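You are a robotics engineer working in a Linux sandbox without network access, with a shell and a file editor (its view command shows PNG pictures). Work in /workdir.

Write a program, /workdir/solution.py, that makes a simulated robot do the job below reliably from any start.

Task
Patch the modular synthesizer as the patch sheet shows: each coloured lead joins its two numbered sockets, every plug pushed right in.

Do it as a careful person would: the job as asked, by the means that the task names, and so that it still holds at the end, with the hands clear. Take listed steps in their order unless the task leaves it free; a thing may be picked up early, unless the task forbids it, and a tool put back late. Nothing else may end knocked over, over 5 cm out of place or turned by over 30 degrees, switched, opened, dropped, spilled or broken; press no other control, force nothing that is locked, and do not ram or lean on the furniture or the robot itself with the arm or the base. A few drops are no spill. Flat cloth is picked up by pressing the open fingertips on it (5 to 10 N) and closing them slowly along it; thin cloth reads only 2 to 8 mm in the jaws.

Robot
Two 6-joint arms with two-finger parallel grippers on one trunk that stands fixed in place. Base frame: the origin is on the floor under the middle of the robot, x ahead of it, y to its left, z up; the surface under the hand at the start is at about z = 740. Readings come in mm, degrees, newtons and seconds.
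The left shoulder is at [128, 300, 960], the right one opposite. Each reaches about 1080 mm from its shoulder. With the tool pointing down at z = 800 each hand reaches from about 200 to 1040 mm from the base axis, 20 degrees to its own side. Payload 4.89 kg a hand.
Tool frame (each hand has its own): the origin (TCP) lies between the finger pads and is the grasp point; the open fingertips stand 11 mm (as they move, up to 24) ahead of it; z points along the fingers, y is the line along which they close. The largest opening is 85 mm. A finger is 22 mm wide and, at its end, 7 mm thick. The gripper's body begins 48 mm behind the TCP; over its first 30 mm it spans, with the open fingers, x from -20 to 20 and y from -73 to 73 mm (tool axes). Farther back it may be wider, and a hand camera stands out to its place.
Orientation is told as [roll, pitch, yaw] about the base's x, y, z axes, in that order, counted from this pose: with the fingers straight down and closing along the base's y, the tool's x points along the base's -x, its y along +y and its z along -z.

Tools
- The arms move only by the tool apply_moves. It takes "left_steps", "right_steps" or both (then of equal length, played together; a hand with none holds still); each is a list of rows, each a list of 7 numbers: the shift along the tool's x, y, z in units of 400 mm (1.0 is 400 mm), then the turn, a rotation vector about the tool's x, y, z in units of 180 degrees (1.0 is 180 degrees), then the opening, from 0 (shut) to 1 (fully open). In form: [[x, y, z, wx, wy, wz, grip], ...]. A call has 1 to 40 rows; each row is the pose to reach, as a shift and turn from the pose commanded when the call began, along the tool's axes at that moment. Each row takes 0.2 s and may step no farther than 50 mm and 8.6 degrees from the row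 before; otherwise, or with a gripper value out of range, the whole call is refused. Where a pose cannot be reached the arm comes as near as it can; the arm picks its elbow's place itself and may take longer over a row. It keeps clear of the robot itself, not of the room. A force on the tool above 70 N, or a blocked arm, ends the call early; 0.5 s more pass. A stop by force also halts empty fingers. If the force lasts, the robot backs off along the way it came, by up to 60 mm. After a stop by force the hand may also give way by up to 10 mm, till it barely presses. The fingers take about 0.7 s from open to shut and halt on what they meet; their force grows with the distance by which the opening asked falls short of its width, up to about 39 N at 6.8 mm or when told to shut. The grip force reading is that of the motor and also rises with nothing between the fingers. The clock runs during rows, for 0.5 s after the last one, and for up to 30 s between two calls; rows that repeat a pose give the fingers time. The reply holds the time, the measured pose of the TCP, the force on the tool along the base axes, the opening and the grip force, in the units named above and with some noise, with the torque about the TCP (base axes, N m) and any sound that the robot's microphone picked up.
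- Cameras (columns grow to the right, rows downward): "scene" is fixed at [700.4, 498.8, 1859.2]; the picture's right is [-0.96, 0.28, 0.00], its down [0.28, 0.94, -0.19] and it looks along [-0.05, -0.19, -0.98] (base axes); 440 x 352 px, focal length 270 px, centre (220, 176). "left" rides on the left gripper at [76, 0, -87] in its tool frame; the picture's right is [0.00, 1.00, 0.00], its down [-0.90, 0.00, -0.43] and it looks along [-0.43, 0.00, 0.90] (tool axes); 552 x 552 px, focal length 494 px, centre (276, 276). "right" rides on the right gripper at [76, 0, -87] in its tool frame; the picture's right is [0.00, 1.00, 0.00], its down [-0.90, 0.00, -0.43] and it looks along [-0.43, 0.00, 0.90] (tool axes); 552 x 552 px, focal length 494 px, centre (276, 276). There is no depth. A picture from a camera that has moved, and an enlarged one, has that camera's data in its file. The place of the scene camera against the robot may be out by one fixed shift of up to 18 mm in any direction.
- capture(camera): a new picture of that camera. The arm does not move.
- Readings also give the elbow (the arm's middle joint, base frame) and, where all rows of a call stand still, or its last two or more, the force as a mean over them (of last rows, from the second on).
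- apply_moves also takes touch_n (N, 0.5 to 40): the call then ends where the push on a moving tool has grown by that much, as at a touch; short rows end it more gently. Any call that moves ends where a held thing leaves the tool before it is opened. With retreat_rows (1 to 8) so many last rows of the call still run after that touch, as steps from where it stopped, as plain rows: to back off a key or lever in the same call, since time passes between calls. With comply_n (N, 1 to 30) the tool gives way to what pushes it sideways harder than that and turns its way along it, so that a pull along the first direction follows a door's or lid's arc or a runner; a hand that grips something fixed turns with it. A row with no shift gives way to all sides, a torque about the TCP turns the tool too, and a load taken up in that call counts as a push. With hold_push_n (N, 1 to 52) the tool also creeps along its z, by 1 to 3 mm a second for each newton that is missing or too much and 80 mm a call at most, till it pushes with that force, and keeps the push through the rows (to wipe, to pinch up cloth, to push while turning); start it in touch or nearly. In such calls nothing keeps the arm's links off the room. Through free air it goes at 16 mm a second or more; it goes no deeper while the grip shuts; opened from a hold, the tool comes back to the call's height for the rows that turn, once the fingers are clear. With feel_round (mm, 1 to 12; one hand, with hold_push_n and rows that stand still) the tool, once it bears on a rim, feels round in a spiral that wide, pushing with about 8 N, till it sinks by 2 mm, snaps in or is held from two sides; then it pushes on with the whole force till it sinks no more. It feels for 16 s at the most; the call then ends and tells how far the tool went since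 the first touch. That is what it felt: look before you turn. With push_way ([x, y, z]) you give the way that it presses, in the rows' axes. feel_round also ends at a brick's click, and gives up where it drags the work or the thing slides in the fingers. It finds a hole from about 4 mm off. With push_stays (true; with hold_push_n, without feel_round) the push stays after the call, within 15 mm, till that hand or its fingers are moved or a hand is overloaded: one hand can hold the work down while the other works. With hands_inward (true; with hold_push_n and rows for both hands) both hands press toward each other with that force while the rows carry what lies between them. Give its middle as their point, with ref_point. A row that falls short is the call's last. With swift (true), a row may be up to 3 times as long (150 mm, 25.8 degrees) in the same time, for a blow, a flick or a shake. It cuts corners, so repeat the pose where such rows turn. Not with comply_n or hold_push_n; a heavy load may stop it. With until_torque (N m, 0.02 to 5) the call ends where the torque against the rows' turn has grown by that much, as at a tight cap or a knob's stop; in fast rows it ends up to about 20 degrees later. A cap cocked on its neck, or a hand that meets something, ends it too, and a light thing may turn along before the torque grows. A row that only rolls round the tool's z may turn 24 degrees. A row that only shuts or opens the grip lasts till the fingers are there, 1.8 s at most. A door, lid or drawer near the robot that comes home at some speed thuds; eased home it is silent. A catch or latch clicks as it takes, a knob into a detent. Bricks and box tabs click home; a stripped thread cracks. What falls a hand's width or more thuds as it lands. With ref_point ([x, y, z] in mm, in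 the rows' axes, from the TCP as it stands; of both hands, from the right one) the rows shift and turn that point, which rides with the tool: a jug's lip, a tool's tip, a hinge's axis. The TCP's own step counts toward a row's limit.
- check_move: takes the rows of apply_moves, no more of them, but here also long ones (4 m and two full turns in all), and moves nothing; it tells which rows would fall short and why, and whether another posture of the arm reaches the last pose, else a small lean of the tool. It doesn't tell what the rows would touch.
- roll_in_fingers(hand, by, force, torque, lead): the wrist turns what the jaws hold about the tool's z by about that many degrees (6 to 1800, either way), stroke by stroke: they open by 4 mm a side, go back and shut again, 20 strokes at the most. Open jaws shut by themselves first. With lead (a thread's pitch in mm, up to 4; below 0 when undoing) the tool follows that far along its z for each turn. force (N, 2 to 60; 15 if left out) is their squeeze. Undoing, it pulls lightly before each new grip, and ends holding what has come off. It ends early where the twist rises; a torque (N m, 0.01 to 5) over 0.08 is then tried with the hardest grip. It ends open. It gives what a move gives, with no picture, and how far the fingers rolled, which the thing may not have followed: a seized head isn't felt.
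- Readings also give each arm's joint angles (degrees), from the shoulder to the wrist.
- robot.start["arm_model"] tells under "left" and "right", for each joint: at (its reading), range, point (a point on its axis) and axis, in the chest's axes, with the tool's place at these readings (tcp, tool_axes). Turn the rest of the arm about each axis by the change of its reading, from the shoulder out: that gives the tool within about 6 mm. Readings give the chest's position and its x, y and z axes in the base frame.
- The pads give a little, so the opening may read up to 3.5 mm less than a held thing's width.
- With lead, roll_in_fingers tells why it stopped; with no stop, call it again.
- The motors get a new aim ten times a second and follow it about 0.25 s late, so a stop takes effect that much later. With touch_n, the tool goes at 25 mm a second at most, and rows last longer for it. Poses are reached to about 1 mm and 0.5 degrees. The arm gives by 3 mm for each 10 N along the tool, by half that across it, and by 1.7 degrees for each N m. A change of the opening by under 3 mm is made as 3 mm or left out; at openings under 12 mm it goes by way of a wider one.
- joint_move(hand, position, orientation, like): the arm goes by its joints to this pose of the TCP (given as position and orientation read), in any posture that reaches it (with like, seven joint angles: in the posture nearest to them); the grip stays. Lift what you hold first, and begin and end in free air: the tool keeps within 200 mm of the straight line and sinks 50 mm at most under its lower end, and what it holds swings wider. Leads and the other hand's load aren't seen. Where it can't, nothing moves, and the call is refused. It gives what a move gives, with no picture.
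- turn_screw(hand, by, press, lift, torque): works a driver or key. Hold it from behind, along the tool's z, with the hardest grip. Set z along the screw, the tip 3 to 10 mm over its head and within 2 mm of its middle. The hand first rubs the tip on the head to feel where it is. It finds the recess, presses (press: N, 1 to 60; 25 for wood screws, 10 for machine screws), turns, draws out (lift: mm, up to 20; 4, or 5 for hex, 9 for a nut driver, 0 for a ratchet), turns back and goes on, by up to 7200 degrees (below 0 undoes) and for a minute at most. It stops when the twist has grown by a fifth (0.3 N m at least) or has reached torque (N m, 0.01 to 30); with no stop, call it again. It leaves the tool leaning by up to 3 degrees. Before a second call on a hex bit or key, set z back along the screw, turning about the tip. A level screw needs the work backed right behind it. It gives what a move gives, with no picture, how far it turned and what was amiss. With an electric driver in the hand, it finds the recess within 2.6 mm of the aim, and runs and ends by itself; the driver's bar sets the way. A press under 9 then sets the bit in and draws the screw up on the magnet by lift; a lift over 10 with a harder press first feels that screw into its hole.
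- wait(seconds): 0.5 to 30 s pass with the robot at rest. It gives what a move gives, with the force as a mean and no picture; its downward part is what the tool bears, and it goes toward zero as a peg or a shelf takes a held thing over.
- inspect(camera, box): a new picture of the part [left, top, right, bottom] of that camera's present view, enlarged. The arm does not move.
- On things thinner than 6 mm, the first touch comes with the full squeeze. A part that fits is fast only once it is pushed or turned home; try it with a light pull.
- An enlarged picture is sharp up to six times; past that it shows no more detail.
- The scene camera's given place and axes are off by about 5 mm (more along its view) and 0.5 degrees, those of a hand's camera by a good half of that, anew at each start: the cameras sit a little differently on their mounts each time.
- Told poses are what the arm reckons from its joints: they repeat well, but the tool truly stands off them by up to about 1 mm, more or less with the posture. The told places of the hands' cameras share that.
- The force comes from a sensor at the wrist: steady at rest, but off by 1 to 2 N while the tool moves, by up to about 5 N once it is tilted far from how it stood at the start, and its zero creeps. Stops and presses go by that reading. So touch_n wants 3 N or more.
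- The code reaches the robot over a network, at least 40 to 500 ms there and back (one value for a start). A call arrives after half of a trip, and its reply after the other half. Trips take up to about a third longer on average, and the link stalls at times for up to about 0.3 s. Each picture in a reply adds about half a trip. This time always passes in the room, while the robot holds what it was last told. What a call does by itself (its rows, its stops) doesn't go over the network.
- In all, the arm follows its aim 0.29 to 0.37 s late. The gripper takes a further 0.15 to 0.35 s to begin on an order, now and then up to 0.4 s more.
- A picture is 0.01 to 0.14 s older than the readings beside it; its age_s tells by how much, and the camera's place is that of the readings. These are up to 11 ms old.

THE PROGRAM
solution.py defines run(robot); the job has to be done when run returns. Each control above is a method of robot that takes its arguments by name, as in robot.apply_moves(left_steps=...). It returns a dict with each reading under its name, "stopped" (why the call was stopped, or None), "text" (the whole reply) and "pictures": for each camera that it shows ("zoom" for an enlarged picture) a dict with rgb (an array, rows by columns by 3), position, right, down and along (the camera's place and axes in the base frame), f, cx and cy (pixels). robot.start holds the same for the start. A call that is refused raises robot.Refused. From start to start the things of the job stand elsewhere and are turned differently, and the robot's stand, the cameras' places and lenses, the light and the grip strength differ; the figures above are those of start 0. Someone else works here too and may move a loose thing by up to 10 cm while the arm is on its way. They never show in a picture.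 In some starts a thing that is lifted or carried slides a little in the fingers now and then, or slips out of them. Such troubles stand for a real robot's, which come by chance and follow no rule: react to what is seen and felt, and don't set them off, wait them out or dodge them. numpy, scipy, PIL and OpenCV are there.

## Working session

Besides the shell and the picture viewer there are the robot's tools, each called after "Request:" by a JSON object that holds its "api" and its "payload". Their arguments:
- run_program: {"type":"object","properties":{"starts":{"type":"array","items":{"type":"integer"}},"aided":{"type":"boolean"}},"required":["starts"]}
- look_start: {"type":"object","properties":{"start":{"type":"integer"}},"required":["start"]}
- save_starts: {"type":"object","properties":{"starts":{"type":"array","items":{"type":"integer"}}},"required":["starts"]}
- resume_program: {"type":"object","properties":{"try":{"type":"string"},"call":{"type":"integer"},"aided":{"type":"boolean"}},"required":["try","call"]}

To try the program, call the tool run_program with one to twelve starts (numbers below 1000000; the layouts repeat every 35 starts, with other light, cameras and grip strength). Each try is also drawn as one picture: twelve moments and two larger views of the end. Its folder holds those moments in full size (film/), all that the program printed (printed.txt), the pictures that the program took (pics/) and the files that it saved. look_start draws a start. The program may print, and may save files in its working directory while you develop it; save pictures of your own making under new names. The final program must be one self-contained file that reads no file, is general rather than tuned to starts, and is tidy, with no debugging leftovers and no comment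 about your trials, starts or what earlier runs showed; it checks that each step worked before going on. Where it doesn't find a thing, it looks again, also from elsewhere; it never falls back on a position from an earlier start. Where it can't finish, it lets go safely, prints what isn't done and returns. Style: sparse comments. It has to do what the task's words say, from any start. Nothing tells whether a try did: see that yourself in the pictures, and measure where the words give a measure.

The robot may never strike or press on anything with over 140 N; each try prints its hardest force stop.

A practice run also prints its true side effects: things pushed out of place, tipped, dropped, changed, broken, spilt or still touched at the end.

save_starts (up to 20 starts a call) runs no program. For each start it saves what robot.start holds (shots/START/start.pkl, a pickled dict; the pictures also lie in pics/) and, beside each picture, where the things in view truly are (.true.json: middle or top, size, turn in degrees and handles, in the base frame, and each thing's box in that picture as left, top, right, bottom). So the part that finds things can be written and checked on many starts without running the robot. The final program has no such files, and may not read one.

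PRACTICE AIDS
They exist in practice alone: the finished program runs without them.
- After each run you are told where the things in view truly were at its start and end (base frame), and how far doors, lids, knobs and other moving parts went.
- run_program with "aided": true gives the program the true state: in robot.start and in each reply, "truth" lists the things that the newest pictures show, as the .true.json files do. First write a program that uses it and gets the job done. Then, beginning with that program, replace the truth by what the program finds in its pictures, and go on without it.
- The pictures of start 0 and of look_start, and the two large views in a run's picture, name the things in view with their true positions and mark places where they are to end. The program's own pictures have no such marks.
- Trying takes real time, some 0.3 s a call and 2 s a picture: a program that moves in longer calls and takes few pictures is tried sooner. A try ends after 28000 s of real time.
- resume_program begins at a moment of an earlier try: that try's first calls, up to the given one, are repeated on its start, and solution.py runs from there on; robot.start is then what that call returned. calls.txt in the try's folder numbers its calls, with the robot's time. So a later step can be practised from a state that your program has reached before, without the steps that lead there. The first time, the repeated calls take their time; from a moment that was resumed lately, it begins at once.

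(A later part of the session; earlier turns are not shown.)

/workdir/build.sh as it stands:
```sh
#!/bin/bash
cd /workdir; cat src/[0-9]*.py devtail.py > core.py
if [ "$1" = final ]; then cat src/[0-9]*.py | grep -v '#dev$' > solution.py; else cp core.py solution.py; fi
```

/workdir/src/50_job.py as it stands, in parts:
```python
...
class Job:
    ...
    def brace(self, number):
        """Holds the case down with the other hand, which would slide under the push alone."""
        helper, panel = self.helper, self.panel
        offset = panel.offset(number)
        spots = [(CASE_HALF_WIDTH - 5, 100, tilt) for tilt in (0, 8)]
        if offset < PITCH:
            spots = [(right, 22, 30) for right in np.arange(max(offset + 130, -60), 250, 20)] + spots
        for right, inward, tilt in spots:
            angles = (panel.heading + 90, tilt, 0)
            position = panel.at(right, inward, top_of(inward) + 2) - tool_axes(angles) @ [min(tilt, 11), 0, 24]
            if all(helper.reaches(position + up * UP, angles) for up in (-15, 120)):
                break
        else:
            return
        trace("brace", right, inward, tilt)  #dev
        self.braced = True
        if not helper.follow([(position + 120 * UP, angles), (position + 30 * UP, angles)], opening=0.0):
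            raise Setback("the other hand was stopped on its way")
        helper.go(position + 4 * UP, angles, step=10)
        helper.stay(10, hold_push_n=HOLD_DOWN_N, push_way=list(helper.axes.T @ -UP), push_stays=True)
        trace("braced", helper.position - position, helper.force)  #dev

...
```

```bash
cd /workdir && cat src/20_panel.py src/22_digits.py src/25_sheet.py src/30_plug.py; cat tr.py rl.py montage.py; grep -n "seated" devtail.py solution.py | head
```

```text
class Panel:
    """The front of the synthesizer; inward is the way that a plug goes in."""

    def __init__(self, origin, heading):
        self.origin = np.array(origin, float)
        self.heading = float(heading)
        self.inward = direction(heading)
        self.right = np.cross(self.inward, UP)

    def at(self, right=0.0, inward=0.0, up=0.0):
        right, inward, up = (np.asarray(v, float)[..., None] for v in (right, inward, up))
        return self.origin + right * self.right + inward * self.inward + up * UP

    def local(self, points):
        return (points - self.origin) @ np.array([self.right, self.inward, UP]).T

    @staticmethod
    def offset(number):
        return (np.asarray(number) - (SOCKETS + 1) / 2) * PITCH

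    def socket(self, number):
        return self.at(self.offset(number))


def top_of(inward):
    """The height of the case's sloping top above the sockets."""
    return 40.0 + 0.26 * np.maximum(inward, 0)


def hole_contrast(view, grey, centres, right):
    """How much darker a socket-sized disc is than all of the ring round it."""
    def values(offsets):
        points = centres[..., None, :] + offsets[:, :1] * right[..., None, :] + offsets[:, 1:] * UP
        return sample(grey, view.project(points))
    ring = values(circle(8.6, 16))
    return np.nan_to_num(np.sort(ring, -1)[..., 1] - values(circle(1.7, 6)).max(-1) + 0 * ring.sum(-1))


def find_row(view, height):
    """The longest row of sockets in view, as a panel about its middle, and how many it spans."""
    grey = view.logs.mean(2)
    dark = np.max([cv2.GaussianBlur(grey, (0, 0), 2.5 * s) - cv2.GaussianBlur(grey, (0, 0), s)
                   for s in (1.2, 2.2, 4.0)], 0)
    rows, columns = peaks(dark, 5, 0.05)
    pixels = np.stack([columns, rows], -1)[:3000] + 0.5
    pixels = pixels[view.rays(pixels)[:, 2] < -0.25]
    if len(pixels) < 4:
        return None
    points = view.hit(pixels, height * UP)
    points = points[hole_contrast(view, grey, points, unit(np.cross(points - view.position, UP))) > 0.25]
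    best = None
    for a, b in itertools.combinations(points[:150], 2):
        span = np.linalg.norm(b - a)
        count = round(span / PITCH)
        if not 2 <= count < SOCKETS or abs(span / count - PITCH) > 0.04 * PITCH:
            continue
        step = (b - a) / count
        steps = np.round((points - a) @ step / (step @ step))
        near = np.linalg.norm(a + steps[:, None] * step - points, axis=1) < 4.0
        near &= (steps >= 0) & (steps <= count)
        seen = np.unique(steps[near])
        if len(seen) > 0.6 * count and (best is None or len(seen) > len(best[2])):
            best = a, b, seen
    if best is None or len(best[2]) < 5:
        return None
    a, b, seen = best
    if np.cross(UP, b - a) @ (a - view.position) < 0:
        a, b, seen = b, a, seen[-1] - seen[::-1]
    return Panel((a + b) / 2, heading_of(np.cross(UP, b - a))), int(seen[-1]) + 1


def find_holes(view, panel, numbers, reach=5.0):
    """Pixels of the free sockets that show within reach of where they should."""
    grey = view.logs.mean(2)
    found = {}
    for number in numbers:
        steps = np.arange(-reach, reach + 0.1, 0.5)
        places = panel.at(panel.offset(number) + steps[None, :], 0, steps[:, None]).reshape(-1, 3)
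        contrast = hole_contrast(view, grey, places, panel.right)
        if contrast.max() < 0.3:
            continue
        centre = places[contrast > 0.8 * contrast.max()].mean(0)
        ring = circle(1.0, 24) @ np.array([panel.right, UP])
        radii = np.arange(1.0, 6.0, 0.1)
        for _ in range(3):
            profile = np.exp(sample(grey, view.project(centre + ring[:, None] * radii[:, None])))
            inside, outside = np.median(profile[:, :8]), profile[:, 36:42].mean(1)
            lit = profile > (inside + outside[:, None]) / 2
            edge = radii[lit.argmax(1)]
            good = lit.any(1) & (outside > 1.15 * inside) & (np.abs(edge - np.median(edge)) < 1.5)
            if good.sum() < 16:
                break
            rim = np.c_[ring @ panel.right, ring[:, 2], np.ones(len(ring))][good]
            fit = np.linalg.lstsq(rim, edge[good], rcond=None)[0]
            centre = centre + fit[0] * panel.right + fit[1] * UP
        else:
            if 2.3 < fit[2] < 4.8 and np.std(rim @ fit - edge[good]) < 0.45:
                found[number] = view.project(centre)
    return found


def calibrate(pictures, panel):
    """The camera's mount and the panel's place that agree best with the sockets in all pictures."""
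    def unpack(x):
        return x[:6], Panel(x[6:9], x[9])

    def residuals(x):
        mount, placed = unpack(x)
        errors = [mount / [3, 3, 6, 0.4, 0.4, 0.4]]
        for picture, holes, sway in zip(pictures, sightings, x[10:].reshape(-1, 3)):
            errors.append(sway / 0.4)
            if holes:
                view = View(picture, mount)
                seen = np.array(list(holes.values()))
                errors.append((view.project(placed.socket(list(holes)) + sway) - seen).ravel() / 0.4)
        return np.concatenate(errors)

    x = np.r_[np.zeros(6), panel.origin, panel.heading, np.zeros(3 * len(pictures))]
    for reach in (9.0, 6.0, 4.0):
        mount, panel = unpack(x)
        sightings = [find_holes(View(p, mount), panel, range(1, SOCKETS + 1), reach) for p in pictures]
        x = least_squares(residuals, x, loss="soft_l1", x_scale="jac").x
    return *unpack(x), set().union(*sightings)


class Digits:
    """The numbers printed above the sockets, by which the panel is found again with plugs in it."""

    SLACK = 110

    def __init__(self, views, panel):
        inks = np.array([self.ink(view, view.without(view.logs.mean(2)), panel) for view in views])
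        weights = np.array([np.abs(unit(view.position - panel.at(np.arange(-270, 271))) @ panel.inward) ** 6
                            for view in views])[:, None] * ~np.isnan(inks)
        self.known = (np.nansum(inks * weights, 0) / (weights.sum(0) + 1e-9)).astype(np.float32)

    @staticmethod
    def ink(view, grey, panel, slack=0):
        rights = np.arange(-270 - slack, 271 + slack)
        strip = sample(grey, view.project(panel.at(rights[None, :], 0, np.arange(8, 37)[:, None])))
        return np.minimum(cv2.dilate(np.nan_to_num(strip), np.ones((11, 11))) - strip, 0.7)

    def agreement(self, ink):
        """The correlation for each shift along the row, lowered where little of it is seen."""
        seen, ink, ones = np.float32(~np.isnan(ink)), np.nan_to_num(ink), np.ones_like(self.known)
        count, a, b, aa, bb, ab = (cv2.matchTemplate(x, y, cv2.TM_CCORR)[0] for x, y in (
            (seen, ones), (ink, ones), (seen, self.known), (ink ** 2, ones), (seen, self.known ** 2),
            (ink, self.known)))
        count = count + 1.0
        spread = np.maximum((aa - a * a / count) * (bb - b * b / count), 1.0)
        return (ab - a * b / count) / np.sqrt(spread) * count / (count + 300)

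    def locate(self, view, panel, inward=12, swing=2):
        """Where the panel stands now, looked for within so many mm and degrees; None if not seen."""
        grey = view.without(view.logs.mean(2))
        pivot = np.clip(panel.local(view.position)[0], -250, 250)

        def moved(x):
            turned = Panel(panel.at(pivot + x[0], x[1]), panel.heading + x[2])
            return Panel(turned.at(-pivot), turned.heading)

        best = []
        for depth, angle in itertools.product(np.arange(-inward, inward + 1, 4), np.arange(-swing, swing + 1, 2)):
            scores = self.agreement(self.ink(view, grey, moved((0, depth, angle)), self.SLACK))
            best.append((scores.max(), scores.argmax() - self.SLACK, depth, angle))
        start = np.array(max(best)[1:], float)
        fit = minimize(lambda x: -self.agreement(self.ink(view, grey, moved(x)))[0], start, method="Nelder-Mead",
                       options={"initial_simplex": start + np.r_[[[0, 0, 0]], np.diag([1, 2, 1])], "xatol": 0.05})
        self.last = fit.x, -fit.fun  #dev
        return moved(fit.x) if -fit.fun > 0.6 else None


def dot_row(view):
    """The start and the step (pixels) of the longest level row of evenly spaced dots."""
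    grey = view.without(view.logs.min(2))
    grid = np.stack(np.meshgrid(*(np.arange(n) + 0.5 for n in grey.shape[::-1])), -1)
    discs = []
    for radius in view.f * np.array([0.005, 0.0065, 0.008]):
        inside = np.max([sample(grey, grid + 0.8 * radius * way) for way in circle(1.0, 8)] + [grey], 0)
        around = np.sort([sample(grey, grid + 2 * radius * way) for way in circle(1.0, 12)], 0)
        discs.append(np.nan_to_num(around[2] - inside))
    dots = grid[peaks(np.max(discs, 0), int(0.025 * view.f) | 1, 0.3)][:100]
    right = np.cross(view.axes[:, 2], UP) @ view.axes[:, :2]
    best, row = 7, None
    for a, b in itertools.permutations(dots, 2):
        if unit(b - a) @ unit(right) < 0.97:
            continue
        for count in range(7, SOCKETS):
            step = (b - a) / count
            if 0.03 * view.f < np.linalg.norm(step) < 0.08 * view.f:
                places = (dots - a) @ np.array([step, [-step[1], step[0]]]).T / (step @ step)
                near = (np.abs(places - np.round(places) * [1, 0]) < [0.15, 0.08]).all(1)
                near &= (places[:, 0] > -0.5) & (places[:, 0] < count + 0.5)
                if near.sum() > best:
                    best, row = near.sum(), np.polyfit(np.round(places[near, 0]), dots[near], 1)[::-1]
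    return row


def read_sheet(view):
    """The two socket numbers of each colour, from the sheet's row of numbered dots; None if not plain."""
    row = dot_row(view)
    if row is None:
        return None
    start, step = row
    axes = np.array([step, [step[1], -step[0]]])
    dots = start + np.arange(-7, SOCKETS + 7)[:, None] * step
    logs = view.without(view.logs)
    around = sample(logs, dots[:, None] + circle(0.4, 16) @ axes)
    paper = np.percentile(around, 70, axis=1)
    print_area = corners(np.linspace(-0.3, 0.3, 13), np.linspace(0.55, 1.0, 10)) @ axes
    digits = (sample(logs, dots[:, None] + print_area) - paper[:, None]).mean(2)
    on_paper = np.percentile(around.mean(2), 30, axis=1) > np.median(paper[7:14]) - 0.5
    numbered = on_paper & (np.percentile(digits, 10, axis=1) < -0.25)
    firsts = [k for k in range(8) if numbered[k:k + SOCKETS].all()]
    if len(firsts) != 1:
        return None
    inks = np.median(sample(logs, dots[:, None] + circle(0.07, 8) @ axes), 1) - paper
    patches = {}
    for number, ink in enumerate(inks[firsts[0]:firsts[0] + SOCKETS], 1):
        colour = name_colour(ink)
        if colour != "white" or ink.mean() > -0.4:
            patches.setdefault(colour, []).append(number)
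    return patches if all(len(numbers) == 2 for numbers in patches.values()) else None


HUES = {"red": 0, "yellow": 85, "green": 145, "blue": 240, "purple": 310}
LAMP_CAST = np.array([0.15, 0.0, -0.15])


def likeness(logs, colour):
    """A value that is higher on this colour than on wood, felt, steel and the fingers."""
    r, g, b = logs[..., 0], logs[..., 1], logs[..., 2]
    if colour == "red":
        return r - np.maximum(g, b) - np.maximum(np.abs(g - b) - 0.3, 0)
    if colour == "yellow":
        return g - b - 2 * np.maximum(np.abs(r - g - 0.13) - 0.15, 0)
    if colour == "green":
        return g - np.maximum(r, b)
    if colour == "blue":
        return b - np.maximum(r, g)
    if colour == "purple":
        return np.minimum(r, b) - g
    return np.minimum(g, b)


def name_colour(logs):
    chroma = -np.diff(logs)
    if np.linalg.norm(chroma) < 0.35:
        return "white"
    return min(HUES, key=lambda colour: abs(wrap(heading_of(chroma) - HUES[colour])))


class Plug:
    """The middle of a plug's barrel and the way to its tip."""

    def __init__(self, centre, axis, score=0.0):
        self.centre, self.axis, self.score = np.array(centre, float), unit(np.array(axis, float)), score
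        self.heading = heading_of(self.axis)
        self.pitch = float(np.degrees(np.arcsin(self.axis[2])))
        self.tip = self.centre + TIP * self.axis


def outline(view, centres, axes):
    """Pixels on the outline of each barrel, and their outward normals for a step of 1 mm."""
    eye = unit(view.position - centres)
    lean = (eye * axes).sum(-1, keepdims=True)
    side = unit(np.cross(axes, eye))
    ahead = unit(axes - lean * eye)
    bulge = -np.sign(lean) * unit(eye - lean * axes)
    points, normals = [], []
    for sign, along in itertools.product((-1, 1), np.linspace(-14, 14, 8)):
        points.append(along * axes + sign * (RADIUS - 0.1) * side)
        normals.append(sign * side)
    for end, angles in ((1, np.linspace(25, 155, 12)), (-1, np.r_[20:56:7, 125:161:7])):
        for angle in np.radians(angles):
            rim = np.cos(angle) * side + end * np.sin(angle) * bulge
            points.append(end * BARREL * axes + (RADIUS - 0.3) * rim)
            normals.append(unit(np.cos(angle) * np.abs(lean) * side + end * np.sin(angle) * ahead))
    points = centres[:, None] + np.stack(points, 1)
    pixels = view.project(points)
    return pixels, view.project(points + np.stack(normals, 1)) - pixels


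def outline_score(view, image, centres, axes, width):
    pixels, normals = outline(view, centres, axes)
    step = sample(image, pixels - width * normals) - sample(image, pixels + width * normals)
    return np.nan_to_num(np.tanh(step / 0.35)).mean(1)


def fit_plug(views, colour, place, spread, penalty=None):
    """The plug whose outline fits all views best; place turns rows of parameters into poses."""
    images = [likeness(view.logs, colour) for view in views]
    random = np.random.default_rng(0)
    mean, cover = np.zeros(len(spread)), np.diag(np.square(spread))
    for width in (2.0, 2.0, 1.6, 1.3, 1.0, 0.8, 0.6, 0.5, 0.4, 0.4, 0.4, 0.4):
        tries = random.multivariate_normal(mean, cover, 700)
        centres, axes = place(tries)
        scores = np.mean([outline_score(v, i, centres, axes, max(width, 0.9 * distance / v.f))
                          for v, i in zip(views, images)
                          for distance in [np.linalg.norm(centres[0] - v.position)]], 0)
        scores -= 0.004 * np.square(tries / spread).sum(1) if penalty is None else penalty(tries)
        best = tries[np.argsort(-scores)[:35]]
        mean, cover = best.mean(0), 1.5 * np.cov(best.T) + np.diag(np.square(spread)) * 1e-4
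    centres, axes = place(mean[None])
    score = min(outline_score(v, i, centres, axes, 1.2)[0] for v, i in zip(views, images))
    return Plug(centres[0], axes[0], float(score))


def fit_lying(views, colour, guess, spread=(3.0, 3.0, 5.0, 0.01, 0.01)):
    """Refits a plug's x, y, heading, height and pitch."""
    def place(x):
        return guess.centre + x[:, [0, 1, 3]], direction(guess.heading + x[:, 2], guess.pitch + x[:, 4])
    return fit_plug(views, colour, place, np.array(spread))


def across_plug(view, image, plug, distances, offsets):
    """The image's values at these distances along the plug (rows) and offsets beside it (columns)."""
    side = unit(np.cross(plug.axis, view.position - plug.centre))
    points = plug.centre + np.multiply.outer(distances, plug.axis)[:, None] + np.multiply.outer(offsets, side)
    return sample(image, view.project(points))


def colour_of(view, plug):
    barrel = across_plug(view, view.logs, plug, np.linspace(-12, 12, 9), np.linspace(-4, 4, 5))
    return name_colour(np.median(barrel.reshape(-1, 3), 0) - LAMP_CAST)


def lead_signs(view, image, plug):
    """How plainly a tail cone and a cable show behind the plug, each from 0 to 1."""
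    cone = across_plug(view, image, plug, [-21, -23, -25, -27], [-8, 8, -2, 0, 2])
    cable = across_plug(view, image, plug, [-52, -56, -60, -64], np.arange(-18, 19))
    ridge = np.nan_to_num(cable[:, 5:-5] - np.maximum(cable[:, :-10], cable[:, 10:])).max(1)
    steps = np.nan_to_num(cone[:, 2:].min(1) - cone[:, :2].max(1)), ridge
    return np.array([np.tanh(np.median(step) / 0.3).clip(0, 1) for step in steps])


def find_plugs(view, colour, middle, half, hidden=()):
    """The plugs of a colour that lie within half of middle, the plainest first."""
    image = view.without(likeness(view.logs, colour), hidden)
    steps = np.arange(-half, half + 1.0)
    ground = middle + np.stack(np.broadcast_arrays(steps[None, :], steps[:, None], 0.0), -1)
    plan = sample(image, view.project(ground))
    unseen = np.isnan(plan)
    plan[unseen] = 9.0
    plan -= cv2.morphologyEx(plan, cv2.MORPH_OPEN, cv2.getStructuringElement(cv2.MORPH_ELLIPSE, (31, 31)))
    plan[unseen] = 0.0
    plan = cv2.erode(cv2.medianBlur(plan, 5), cv2.getStructuringElement(cv2.MORPH_ELLIPSE, (9, 9)))
    headings = np.arange(0, 180, 7.5)
    bars = []
    for heading in headings:
        bar = np.zeros((31, 31), np.float32)
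        reach = 13 * direction(heading)[:2]
        cv2.line(bar, *(tuple(np.round(15 + s * reach).astype(int)) for s in (-1, 1)), 1.0, 3)
        bars.append(cv2.filter2D(plan, -1, bar / bar.sum()))
    found = []
    for row, column in list(zip(*peaks(np.max(bars, 0), 21, 0.1)))[:10]:
        heading = headings[np.argmax([bar[row, column] for bar in bars])]
        plug = fit_lying([view], colour, Plug(ground[row, column], direction(heading)), (3, 3, 8, 0.01, 0.01))
        if plug.score < 0.25 or not view.sees(plug.centre, 15) or colour_of(view, plug) != colour:
            continue
        plug = max((plug, Plug(plug.centre, -plug.axis)), key=lambda p: lead_signs(view, image, p).sum())
        plug = fit_lying([view], colour, plug, (1.5, 1.5, 3, 0.01, 0.01))
        plug.parts = plug.score, *lead_signs(view, image, plug), *lead_signs(view, image, Plug(plug.centre, -plug.axis))  #dev
        plug.score *= 0.5 + 0.25 * lead_signs(view, image, plug).sum()
        if plug.score > 0.25 and all(np.linalg.norm(plug.centre - other.centre) > 12 for other in found):
            found.append(plug)
    return sorted(found, key=lambda plug: -plug.score)


def fit_seated(view, colour, panel, number):
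    """The plug in a socket, and the length of pin that still shows."""
    def place(x):
        centres = panel.at(panel.offset(number) + x[:, 0], x[:, 1] - BARREL, x[:, 2])
        return centres, direction(panel.heading + x[:, 3], x[:, 4])
    plug = fit_plug([view], colour, place, np.array([0.5, 7.0, 0.3, 0.5, 0.5]))
    return plug, -BARREL - panel.local(plug.centre)[1]


import sys,re,glob
# compact trace: python3 tr.py run [from_call to_call] 
d=glob.glob('runs/'+sys.argv[1])[0]; a=int(sys.argv[2]) if len(sys.argv)>2 else 0; b=int(sys.argv[3]) if len(sys.argv)>3 else 10**6
full=len(sys.argv)>4
for l in open(d+'/trace.txt'):
    m=re.match(r'\[(\d+)\] (.*)',l)
    if not m: print(l.rstrip()); continue
    c=int(m[1]); t=m[2]
    if not a<=c<=b: continue
    if not full and (t.startswith('pic') or (t.startswith('   ') and 'stopped' not in t and 'snap' not in t and 'thud' not in t)): continue
    t=re.sub(r'array\(|np\.float64\(','',t); t=re.sub(r'\s+',' ',t).replace('., ',',').replace('.]),',']')
    print(c,t[:230])
import pickle,glob,json,numpy as np
from PIL import Image
from core import *
def notes(d):
    d=glob.glob('/workdir/runs/'+d)[0] if not d.startswith('/') else d
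    N=pickle.load(open(d+'/notes.pkl','rb')); T={n['call']:n['truth'] for n in N if n['tag']=='truth'}
    out=[]; F=[f for f in sorted(glob.glob(d+'/pics/*.png'),key=lambda f:int(f.split('/')[-1].split('_')[0])) if not f.split('/')[-1].startswith('000_')]
    F=F[len(F)-sum(n['tag']!='truth' for n in N):]
    for n in N:
        if n['tag']=='truth': continue
        n['file']=F[len(out)]; n['truth']=T.get(n['call']); n['dir']=d
        if n['panel'] is not None: n['panel']=Panel(*n['panel'])
        out.append(n)
    return out
def view(n,mount=None):
    p=dict(n['picture']); p['rgb']=np.array(Image.open(n['file']).convert('RGB'))
    if 'hand' not in p:
        g={'far':22,'near':22,'after':22,'held1':15,'held2':15,'entry':15,'pushed':15,'miss':15}.get(n['tag'],22 if n['seated'] else 85)
        p['hand']=[n['position']+b@n['axes'].T for b in hand_bodies(g)]
    return View(p,n['mount'] if mount is None else mount)
def dirs(pat): return sorted(glob.glob('/workdir/runs/'+pat))

def old8():
    import logs as LG
    cal=pickle.load(open('/workdir/cal8.pkl','rb'))
    for d in LG.runs(8,8):
        L=pickle.load(open(d+'/log.pkl','rb')); m,o,h=cal[d]; V=[]
        for t,r in L:
            if r.get('pictures'):
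                p=dict(r['pictures']['left']); p['hand']=[pos+b@R.T for b in hand_bodies(gap)]; V.append((t,View(p,m)))
            elif 'left_position' in r:
                pos=np.array(r['left_position']); R=Rotation.from_euler('xyz',r['left_orientation'],degrees=True).as_matrix()@FLIP; gap=r['left_finger_gap']
        yield int(d.split('start')[1]),Panel(o,h),V
import sys, numpy as np
from PIL import Image, ImageDraw
def montage(files, cols, out, scale=1.0, labels=None):
    ims=[Image.open(f).convert('RGB') if isinstance(f,str) else Image.fromarray(f) for f in files]
    w=int(max(i.width for i in ims)*scale); h=int(max(i.height for i in ims)*scale)
    rows=(len(ims)+cols-1)//cols
    M=Image.new('RGB',(w*cols,h*rows))
    for k,i in enumerate(ims):
        i=i.resize((int(i.width*scale),int(i.height*scale)),Image.LANCZOS)
        if labels: ImageDraw.Draw(i).text((3,3),str(labels[k]),fill=(0,255,255))
        M.paste(i,((k%cols)*w,(k//cols)*h))
    M.save(out)
if __name__=='__main__':
    import os
    montage(sys.argv[4:],int(sys.argv[2]),sys.argv[1],float(sys.argv[3]),[os.path.basename(f) for f in sys.argv[4:]])
devtail.py:10:    _NOTES.append(dict(call=_CALLS[0], tag=tag, picture=p, mount=job.mount.copy(), seated=dict(job.seated), position=job.arm.position, axes=job.arm.axes,
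solution.py:483:def fit_seated(view, colour, panel, number):
solution.py:979:            plug, showing = fit_seated(view, colour, self.panel, number)
solution.py:980:            trace("seated", showing, plug.score, snapped)  #dev
solution.py:1042:            trace("final", [(n, round(e, 1), round(p.score, 2)) for n, c in self.plugged.items() if abs(self.panel.offset(n) - right) < 100 for p, e in [fit_seated(view, c, self.panel, n)]])  #dev
solution.py:1058:    _NOTES.append(dict(call=_CALLS[0], tag=tag, picture=p, mount=job.mount.copy(), seated=dict(job.seated), position=job.arm.position, axes=job.arm.axes,
```

```bash
cd /workdir && sed -i 's/dict(job.seated)/dict(job.plugged)/' devtail.py && sed -i 's/push_way=list(helper.axes.T @ -UP)/push_way=(helper.axes.T @ -UP).tolist()/' src/50_job.py && ./build.sh && python3 -c "import solution"
```

```text
(no output)
```

Request:
{"api": "run_program", "payload": {"starts": [0,2,4,6], "aided": true}}

```text
start 0: the program ran to its end; ended at 841 s after 443 calls; force stops 0; side effects: none; picture: runs/010_start0/film.png
truly, at the start (base frame, mm): blue synthesizer lead middle [516.0, 213.0, 749.0]; blue synthesizer plug middle [623.0, 135.0, 753.0], turned -135.0 degrees; blue synthesizer plug middle [594.0, 106.0, 753.0], turned -135.0 degrees; red synthesizer lead middle [935.0, 624.0, 749.0]; red synthesizer plug middle [1041.0, 546.0, 753.0], turned -135.0 degrees; red synthesizer plug middle [1012.0, 517.0, 753.0], turned -135.0 degrees; purple synthesizer lead middle [458.0, 155.0, 749.0]; purple synthesizer plug middle [565.0, 77.0, 753.0], turned -135.0 degrees; purple synthesizer plug middle [536.0, 48.0, 753.0], turned -135.0 degrees; green synthesizer lead middle [877.0, 566.0,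 749.0]; green synthesizer plug middle [983.0, 488.0, 753.0], turned -135.0 degrees; green synthesizer plug middle [954.0, 459.0, 753.0], turned -135.0 degrees; white synthesizer lead middle [400.0, 97.0, 749.0]; white synthesizer plug middle [507.0, 19.0, 753.0], turned -135.0 degrees; white synthesizer plug middle [478.0, -10.0, 753.0], turned -135.0 degrees; yellow synthesizer lead middle [819.0, 508.0, 749.0]
truly, at the end (base frame, mm): blue synthesizer lead middle [666.0, 248.0, 765.0]; blue synthesizer plug middle [794.0, 197.0, 788.0], turned -135.0 degrees; blue synthesizer plug middle [714.0, 117.0, 788.0], turned -135.0 degrees; red synthesizer lead middle [820.0, 385.0, 769.0]; red synthesizer plug middle [982.0, 385.0, 788.0], turned -135.0 degrees; red synthesizer plug middle [821.0, 224.0, 788.0], turned -135.0 degrees; purple synthesizer lead middle [626.0, 210.0, 766.0]; purple synthesizer plug middle [741.0, 143.0, 788.0], turned -135.0 degrees; purple synthesizer plug middle [687.0, 90.0, 788.0], turned -135.0 degrees; green synthesizer lead middle [767.0, 331.0, 768.0]; green synthesizer plug middle [929.0, 331.0, 788.0], turned -135.0 degrees; green synthesizer plug middle [767.0, 170.0, 788.0], turned -135.0 degrees; white synthesizer lead middle [560.0, 144.0, 768.0]; white synthesizer plug middle [660.0, 63.0, 788.0], turned -135.0 degrees; white synthesizer plug middle [633.0, 36.0, 788.0], turned -135.0 degrees; yellow synthesizer lead middle [783.0, 366.0, 763.0]
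plugged 12

start 2: the program ran to its end; ended at 1332 s after 732 calls; force stops 0; side effects: none; picture: runs/010_start2/film.png
truly, at the start (base frame, mm): blue synthesizer lead middle [499.0, 227.0, 749.0]; blue synthesizer plug middle [605.0, 149.0, 753.0], turned -135.0 degrees; blue synthesizer plug middle [576.0, 120.0, 753.0], turned -135.0 degrees; red synthesizer lead middle [932.0, 637.0, 749.0]; red synthesizer plug middle [1036.0, 555.0, 753.0], turned -137.0 degrees; red synthesizer plug middle [1006.0, 528.0, 753.0], turned -137.0 degrees; purple synthesizer lead middle [440.0, 170.0, 749.0]; purple synthesizer plug middle [547.0, 91.0, 753.0], turned -135.0 degrees; purple synthesizer plug middle [517.0, 62.0, 753.0], turned -135.0 degrees; green synthesizer lead middle [872.0, 581.0, 749.0]; green synthesizer plug middle [976.0, 499.0, 753.0], turned -137.0 degrees; green synthesizer plug middle [946.0, 472.0, 753.0], turned -137.0 degrees; white synthesizer lead middle [382.0, 112.0, 749.0]; white synthesizer plug middle [488.0, 33.0, 753.0], turned -135.0 degrees; white synthesizer plug middle [459.0, 5.0, 753.0], turned -135.0 degrees; yellow synthesizer lead middle [812.0, 525.0, 749.0]
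truly, at the end (base frame, mm): blue synthesizer lead middle [666.0, 247.0, 765.0]; blue synthesizer plug middle [794.0, 197.0, 788.0], turned -135.0 degrees; blue synthesizer plug middle [714.0, 117.0, 788.0], turned -135.0 degrees; red synthesizer lead middle [820.0, 383.0, 766.0]; red synthesizer plug middle [982.0, 385.0, 788.0], turned -135.0 degrees; red synthesizer plug middle [821.0, 224.0, 788.0], turned -135.0 degrees; purple synthesizer lead middle [626.0, 209.0, 765.0]; purple synthesizer plug middle [741.0, 143.0, 788.0], turned -135.0 degrees; purple synthesizer plug middle [687.0, 90.0, 788.0], turned -135.0 degrees; green synthesizer lead middle [766.0, 327.0, 763.0]; green synthesizer plug middle [929.0, 331.0, 788.0], turned -135.0 degrees; green synthesizer plug middle [768.0, 170.0, 788.0], turned -135.0 degrees; white synthesizer lead middle [405.0, 141.0, 750.0]; white synthesizer plug middle [483.0, 36.0, 754.0], turned -150.0 degrees; white synthesizer plug middle [464.0, 23.0, 753.0], turned -144.0 degrees; yellow synthesizer lead middle [776.0, 394.0, 756.0]
plugged 9

start 4: the program ran to its end; ended at 1506 s after 830 calls; force stops 0; side effects: none; picture: runs/010_start4/film.png
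truly, at the start (base frame, mm): blue synthesizer lead middle [471.0, 248.0, 749.0]; blue synthesizer plug middle [575.0, 167.0, 753.0], turned -137.0 degrees; blue synthesizer plug middle [545.0, 139.0, 753.0], turned -137.0 degrees; red synthesizer lead middle [899.0, 659.0, 749.0]; red synthesizer plug middle [1006.0, 581.0, 753.0], turned -135.0 degrees; red synthesizer plug middle [977.0, 552.0, 753.0], turned -135.0 degrees; purple synthesizer lead middle [411.0, 192.0, 749.0]; purple synthesizer plug middle [515.0, 111.0, 753.0], turned -137.0 degrees; purple synthesizer plug middle [485.0, 83.0, 753.0], turned -137.0 degrees; green synthesizer lead middle [841.0, 601.0, 749.0]; green synthesizer plug middle [948.0, 523.0, 753.0], turned -135.0 degrees; green synthesizer plug middle [919.0, 495.0, 753.0], turned -135.0 degrees; white synthesizer lead middle [351.0, 136.0, 749.0]; white synthesizer plug middle [455.0, 55.0, 753.0], turned -137.0 degrees; white synthesizer plug middle [425.0, 27.0, 753.0], turned -137.0 degrees; yellow synthesizer lead middle [783.0, 543.0, 749.0]
truly, at the end (base frame, mm): blue synthesizer lead middle [639.0, 282.0, 765.0]; blue synthesizer plug middle [766.0, 229.0, 788.0], turned -136.0 degrees; blue synthesizer plug middle [683.0, 150.0, 788.0], turned -136.0 degrees; red synthesizer lead middle [796.0, 416.0, 769.0]; red synthesizer plug middle [958.0, 412.0, 788.0], turned -136.0 degrees; red synthesizer plug middle [793.0, 255.0, 788.0], turned -137.0 degrees; purple synthesizer lead middle [597.0, 244.0, 765.0]; purple synthesizer plug middle [711.0, 176.0, 788.0], turned -136.0 degrees; purple synthesizer plug middle [656.0, 124.0, 788.0], turned -136.0 degrees; green synthesizer lead middle [741.0, 363.0, 768.0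]; green synthesizer plug middle [903.0, 360.0, 788.0], turned -136.0 degrees; green synthesizer plug middle [738.0, 202.0, 788.0], turned -137.0 degrees; white synthesizer lead middle [472.0, 121.0, 749.0]; white synthesizer plug middle [449.0, -17.0, 759.0], turned 162.0 degrees; white synthesizer plug middle [425.0, 13.0, 755.0], turned 179.0 degrees; yellow synthesizer lead middle [759.0, 397.0, 763.0]
plugged 10

start 6: the program ran to its end; ended at 1586 s after 989 calls; force stops 0; side effects: none; picture: runs/010_start6/film.png
truly, at the start (base frame, mm): blue synthesizer lead middle [460.0, 233.0, 749.0]; blue synthesizer plug middle [570.0, 160.0, 753.0], turned -133.0 degrees; blue synthesizer plug middle [542.0, 130.0, 753.0], turned -133.0 degrees; red synthesizer lead middle [897.0, 667.0, 749.0]; red synthesizer plug middle [1005.0, 592.0, 753.0], turned -134.0 degrees; red synthesizer plug middle [977.0, 562.0, 753.0], turned -134.0 degrees; purple synthesizer lead middle [404.0, 173.0, 749.0]; purple synthesizer plug middle [514.0, 100.0, 753.0], turned -133.0 degrees; purple synthesizer plug middle [487.0, 70.0, 753.0], turned -133.0 degrees; green synthesizer lead middle [840.0, 608.0, 749.0]; green synthesizer plug middle [948.0, 532.0, 753.0], turned -134.0 degrees; green synthesizer plug middle [920.0, 503.0, 753.0], turned -134.0 degrees; white synthesizer lead middle [349.0, 113.0, 749.0]; white synthesizer plug middle [459.0, 39.0, 753.0], turned -133.0 degrees; white synthesizer plug middle [431.0, 9.0, 753.0], turned -133.0 degrees; yellow synthesizer lead middle [783.0, 549.0, 749.0]
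truly, at the end (base frame, mm): blue synthesizer lead middle [631.0, 283.0, 766.0]; blue synthesizer plug middle [759.0, 232.0, 788.0], turned -135.0 degrees; blue synthesizer plug middle [679.0, 152.0, 788.0], turned -135.0 degrees; red synthesizer lead middle [785.0, 420.0, 769.0]; red synthesizer plug middle [947.0, 420.0, 788.0], turned -135.0 degrees; red synthesizer plug middle [786.0, 259.0, 788.0], turned -135.0 degrees; purple synthesizer lead middle [593.0, 248.0, 767.0]; purple synthesizer plug middle [705.0, 179.0, 788.0], turned -135.0 degrees; purple synthesizer plug middle [651.0, 126.0, 788.0], turned -135.0 degrees; green synthesizer lead middle [731.0, 367.0, 768.0]; green synthesizer plug middle [893.0, 367.0, 788.0], turned -135.0 degrees; green synthesizer plug middle [732.0, 206.0, 788.0], turned -135.0 degrees; white synthesizer lead middle [495.0, 177.0, 760.0]; white synthesizer plug middle [625.0, 98.0, 788.0], turned -135.0 degrees; white synthesizer plug middle [433.0, 31.0, 758.0], turned 170.0 degrees; yellow synthesizer lead middle [748.0, 401.0, 763.0]
plugged 11
```

```bash
cd /workdir; for s in 0 2 4 6; do echo "#### $s"; grep -E "setback|== " runs/010_start$s/trace.txt | cut -c1-100 | tr '\n' ';' ; echo; done
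```

```text
#### 0
[23] == yellow 6 0;[57] == yellow 4 0;[89] == green 9 0;[125] == green 3 0;[159] == red 7 0;[196] == red 1 0;[228] == blue 8 0;[263] == blue 11 0;[294] == purple 10 0;[330] == purple 12 0;[361] == white 13 0;[399] == white 14 0;
#### 2
[25] == green 9 0;[61] == green 3 0;[93] == red 7 0;[130] == red 1 0;[163] == blue 8 0;[222] == blue 11 0;[283] setback the plug did not find its socket;[291] == blue 11 1;[353] setback the plug did not find its socket;[361] == blue 11 2;[423] setback the plug did not find its socket;[431] == blue 11 3;[478] == purple 10 0;[513] == purple 12 0;[544] == white 13 0;[561] setback the plug sits badly in the fingers;[569] == white 13 1;[577] setback the fingers did not get down to the plug;[580] == white 13 2;[588] setback the fingers did not get down to the plug;[591] == white 13 3;[602] setback the plug sits badly in the fingers;[608] == white 13 4;[619] setback the plug sits badly in the fingers;[627] == white 14 5;[635] setback the fingers did not get down to the plug;[638] == white 14 6;[641] setback the plug is not where it was;[645] == yellow 6 0;[656] setback the plug sits badly in the fingers;[666] == yellow 6 1;[708] == yellow 4 1;[710] setback the plug is not where it was;[713] == yellow 4 2;[715] setback the plug is not where it was;
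#### 4
[25] == yellow 6 0;[82] == yellow 4 0;[115] == green 9 0;[150] == green 3 0;[182] == red 7 0;[238] == red 1 0;[269] == blue 8 0;[332] setback the plug did not find its socket;[340] == blue 8 1;[402] setback the plug did not find its socket;[410] == blue 8 2;[450] == blue 11 2;[512] setback the plug did not find its socket;[520] == blue 11 3;[567] == purple 10 0;[622] == purple 12 0;[653] == white 13 0;[663] setback the plug sits badly in the fingers;[669] == white 13 1;[678] setback the plug sits badly in the fingers;[684] == white 13 2;[695] setback the plug sits badly in the fingers;[701] == white 13 3;[710] setback the plug sits badly in the fingers;[716] == white 13 4;[725] setback the plug sits badly in the fingers;[731] == white 13 5;[740] setback the plug sits badly in the fingers;[746] == white 13 6;[757] setback the plug sits badly in the fingers;[763] == white 13 7;[779] setback the plug sits badly in the fingers;[786] == white 13 8;[794] setback the fingers did not get down to the plug;[797] == white 13 9;[815] setback the plug sits badly in the fingers;
#### 6
[23] == yellow 6 0;[58] == yellow 4 0;[90] == green 9 0;[125] == green 3 0;[159] == red 7 0;[196] == red 1 0;[229] == blue 8 0;[292] setback the plug did not find its socket;[300] == blue 8 1;[362] setback the plug did not find its socket;[370] == blue 8 2;[434] setback the plug did not find its socket;[442] == blue 8 3;[506] setback the plug did not find its socket;[514] == blue 8 4;[564] == blue 11 4;[625] setback the plug did not find its socket;[633] == blue 11 5;[681] == purple 10 0;[753] == purple 12 0;[787] == white 13 0;[812] setback the plug sits badly in the fingers;[819] == white 13 1;[830] setback the plug sits badly in the fingers;[836] == white 13 2;[847] setback the plug sits badly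 in the fingers;[853] == white 13 3;[886] setback the plug did not stay in its socket;[890] == white 13 4;[927] == white 14 4;[936] setback the plug sits badly in the fingers;[944] == white 14 5;[953] setback the plug sits badly in the fingers;[961] == white 14 6;[970] setback the plug sits badly in the fingers;[976] == white 14 7;[976] setback the plug lies where the fingers cannot get at it;
```

```bash
cd /workdir && python3 tr.py 010_start0 | grep -v "tip" | head -120
```

```text
3 row [809.7 202.7 787. ] -44.16 14
17 cal [ 3.8 -2.4 -0.6 -0.3 -0.1 0.3] [812.7 205.3 787.2] -45.03 {1, 2, 3, 4, 5, 6, 7, 8, 9, 10, 11, 12, 13, 14}
19 sheet {'red': [1, 7], 'green': [3, 9], 'yellow': [4, 6], 'blue': [8, 11], 'purple': [10, 12], 'white': [13, 14]}
23 plugs red []
23 plugs red [([-362,-89] 0, 0.9), ([-402,-89] 0, 0.88)]
23 plugs green []
23 plugs green [([-280,-89] 0, 0.88), ([-321,-89] 0, 0.88)]
23 plugs yellow []
23 plugs yellow [([-198,-89] -1, 0.89), ([-239,-89] -1, 0.85)]
23 plugs blue [([225,-94] 0, 0.93), ([184,-94] 0, 0.92)]
23 plugs blue []
23 plugs purple [([307,-94] 0, 0.9), ([266,-94] 1, 0.9)]
23 plugs purple []
23 plugs white [([389,-94] 0, 0.98), ([348,-94] 0, 0.97), ([178,-63] 1, 0.57), ([ 178,-177] 179, 0.44), ([ 336,-242] 177, 0.29)]
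23 plugs white [([-410,-148] -177, 0.64), ([-182,-58] 0, 0.6), ([-411,-58] 2, 0.58), ([-409,-297] -174, 0.54), ([-182,-267] 177, 0.35), ([-188,-163] 0, 0.32)]
23 == yellow 6 0
23 grasp (0, 25, 0)
25 plugs yellow [([-198,-89] 0, 0.94), ([-238,-89] 1, 0.91)]
27 lying [-197.8 -88.1 -34.7] -45.11 -1.74 0.97
29 short 0.16
32 held [ 0.9 0. 21.6] [-41.1 0. 42.6] -> [ 1.2 -0.2 21.4] [-40.9 -0.3 42.3] 0.88
34 held [ 1.2 -0.2 21.4] [-40.9 -0.3 42.3] -> [ 0.8 -0.3 21.5] [-41.6 -0.5 41.9] 0.88
34 track [-0.2 0.2 -0.1] 0.87
34 brace 73.00 22 30
37 braced [-0.6 -0.2 -0.6] [-5.7 -4.1 39.5]
39 held [ 0.8 -0.3 21.5] [-41.6 -0.5 41.9] -> [ 1.5 -0.2 20.8] [-40.6 -0.2 41.7] 0.88
39 hole [ 0.1 0. -0. ]
47  l 99.20 [835. 263.9 806.5] [-45.1 26. -0.3] F [-6.6 6. 0.2] gap 14.80 snap
53 track [ 0.2 -0.1 0.1] 0.94
53 seated -0.07 0.99 True
57 plugs yellow [([-234,-84] 34, 0.88), ([-153,-194] 47, 0.25)]
57 == yellow 4 0
57 grasp (0, 25, 0)
59 plugs yellow [([-234,-84] 34, 0.92)]
61 lying [-234.4 -83. -35.2] -11.14 -0.99 0.94
63 short 0.85
66 held [ 1.4 0. 22. ] [-40.8 0. 42.7] -> [ 0.5 -0. 22.9] [-41.8 0. 43.2] 0.92
68 held [ 0.5 -0. 22.9] [-41.8 0. 43.2] -> [ 0.6 0.1 22.5] [-41.8 -0.1 42.9] 0.88
68 track [-0.3 0.1 -0. ] 0.86
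68 brace -3.00 22 30
71 braced [-0.6 -0.2 -0.4] [-8.9 -4.8 40.2]
73 held [ 0.6 0.1 22.5] [-41.8 -0.1 42.9] -> [ 1.7 -0.2 21.5] [-40.1 -0.3 43. ] 0.87
73 hole [ 0.5 -0. -0.2]
82  l 166.20 [889. 317.4 806.5] [-44.9 26.4 0.1] F [-11.7 8.2 -1.3] gap 14.80 snap
88 track [ 0.2 -0.4 0. ] 0.93
88 seated -0.46 0.98 True
89 == green 9 0
89 grasp (0, 25, 0)
92 plugs green [([-280,-89] 0, 0.94), ([-320,-89] 1, 0.93)]
94 lying [-279.6 -88.5 -34.5] -44.85 -2.27 0.96
96 short 0.20
99 held [ 0.7 0. 21.6] [-41. 0. 43.2] -> [ 0.2 -0.2 21.5] [-42. -0.1 42.3] 0.91
101 held [ 0.2 -0.2 21.5] [-42. -0.1 42.3] -> [-0.3 -0.1 22.5] [-42.5 -0.1 43. ] 0.94
101 track [0.1 0.4 0. ] 0.85
101 brace 282.00 100 0
104 braced [-0.4 -0.3 1.8] [-10.3 -4.3 38.3]
106 held [-0.3 -0.1 22.5] [-42.5 -0.1 43. ] -> [-0.5 -0.2 23. ] [-42.8 -0.1 43.5] 0.94
106 hole [-0.1 -0. -0. ]
116  l 231.70 [754.6 183.1 807.2] [-45. 25.3 0.2] F [-10. 9.3 -1.3] gap 14.80 snap
121 track [-0. 0.1 -0. ] 0.94
121 seated -0.43 0.97 True
125 plugs green [([-224,-120] 64, 0.9)]
125 == green 3 0
125 grasp (0, 25, 0)
127 plugs green [([-223,-120] 64, 0.91)]
129 lying [-223.9 -119.7 -34.8] 18.60 -2.80 0.92
131 short 0.15
134 held [ 1.1 0. 21.8] [-40.3 0. 44. ] -> [ 0.3 0.3 22.5] [-41.5 0.2 44. ] 0.91
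136 held [ 0.3 0.3 22.5] [-41.5 0.2 44. ] -> [ 0.2 -0.2 22.7] [-41.9 -0.1 43.5] 0.92
136 track [ 0. 0.1 -0. ] 0.82
136 brace -1.00 22 30
139 braced [-0.9 -0.9 -0.4] [-7. -7.3 39.6]
141 held [ 0.2 -0.2 22.7] [-41.9 -0.1 43.5] -> [ 0.2 -0. 22.6] [-41.9 0.1 43.5] 0.93
141 hole [ 0. -0. -0.3]
151  l 299.10 [916.4 344.6 807.3] [-45.5 25.5 -0.1] F [-14.7 10.2 0.7] gap 14.80 snap
158 track [-0.3 0.3 0. ] 0.93
158 seated -0.41 0.97 True
159 == red 7 0
159 grasp (0, 25, 0)
162 plugs red [([-361,-90] 0, 0.96), ([-402,-90] 0, 0.93)]
164 lying [-361.2 -89.6 -34. ] -44.84 -2.35 0.98
166 short -0.42
169 held [ 0.6 -0. 21.1] [-41.1 -0. 42.8] -> [ 0.9 -0.3 21.2] [-40.9 -0.3 42.5] 0.95
171 held [ 0.9 -0.3 21.2] [-40.9 -0.3 42.5] -> [ 0. -0. 21.4] [-42.1 -0. 42.2] 0.97
171 track [ 0.2 -0.1 0.1] 0.84
171 brace 111.00 22 30
174 braced [-0.3 -0.3 -0.2] [-6.2 -3.7 39.1]
176 held [ 0. -0. 21.4] [-42.1 -0. 42.2] -> [-0.7 -0.1 22.7] [-43.1 -0.1 43. ] 0.96
176 hole [ 0.1 0. -0.1]
186  l 367.80 [808.7 237. 807.1] [-45.2 25.5 0. ] F [-12.9 9. 0.7] gap 14.80 snap
192 track [ 0. -0.2 -0.1] 0.93
192 seated -0.14 0.99 True
196 plugs red [([-277,-122] 65, 0.95)]
196 == red 1 0
196 grasp (0, 25, 0)
198 plugs red [([-276,-122] 66, 0.94)]
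200 lying [-277.1 -121.7 -34.4] 20.81 -1.82 0.94
202 short 0.13
205 held [ 0.9 -0. 21.3] [-41.1 -0. 42.3] -> [ 1.1 -0.2 21.4] [-41. -0.4 42.4] 0.94
207 held [ 1.1 -0.2 21.4] [-41. -0.4 42.4] -> [ 0. 0.1 23. ] [-42.6 0. 42.8] 0.97
207 track [-0.5 -0.4 -0.1] 0.75
207 brace 0 22 30
210 braced [-1. -0.4 -0.6] [-5.9 -4.6 40.1]
212 held [ 0. 0.1 23. ] [-42.6 0. 42.8] -> [ 0.1 -0.3 22.9] [-42.4 -0.4 42.8] 0.97
212 hole [0.8 0. 0. ]
222  l 437.20 [970.6 397.9 807.5] [-45.2 24.3 -0.5] F [-10.4 7.7 -1.8] gap 14.80 snap
227 track [0.3 0.1 0.2] 0.90
227 seated -0.32 0.99 True
228 == blue 8 0
228 grasp (0, 25, 0)
231 plugs blue [([225,-95] 0, 0.97), ([184,-95] 0, 0.97)]
233 lying [184.5 -95.4 -33.3] -44.94 -1.67 0.98
235 short 0.28
238 held [ 1.2 -0. 21.4] [-40.8 0. 42.7] -> [ 1.2 -0.3 21.4] [-40.8 -0.2 42.5] 0.92
240 held [ 1.2 -0.3 21.4] [-40.8 -0.2 42.5] -> [ 1.2 -0. 21.3] [-40.9 -0.1 42.3] 0.94
240 track [ 0.1 -0.2 -0.1] 0.84
240 brace 149.00 22 30
243 braced [-0.6 -0.1 -0.4] [-6.7 -3.9 39.5]
245 held [ 1.2 -0. 21.3] [-40.9 -0.1 42.3] -> [ 0.9 0. 21.5] [-41.4 0.1 42. ] 0.95
245 hole [ 0.1 -0. 0.2]
```

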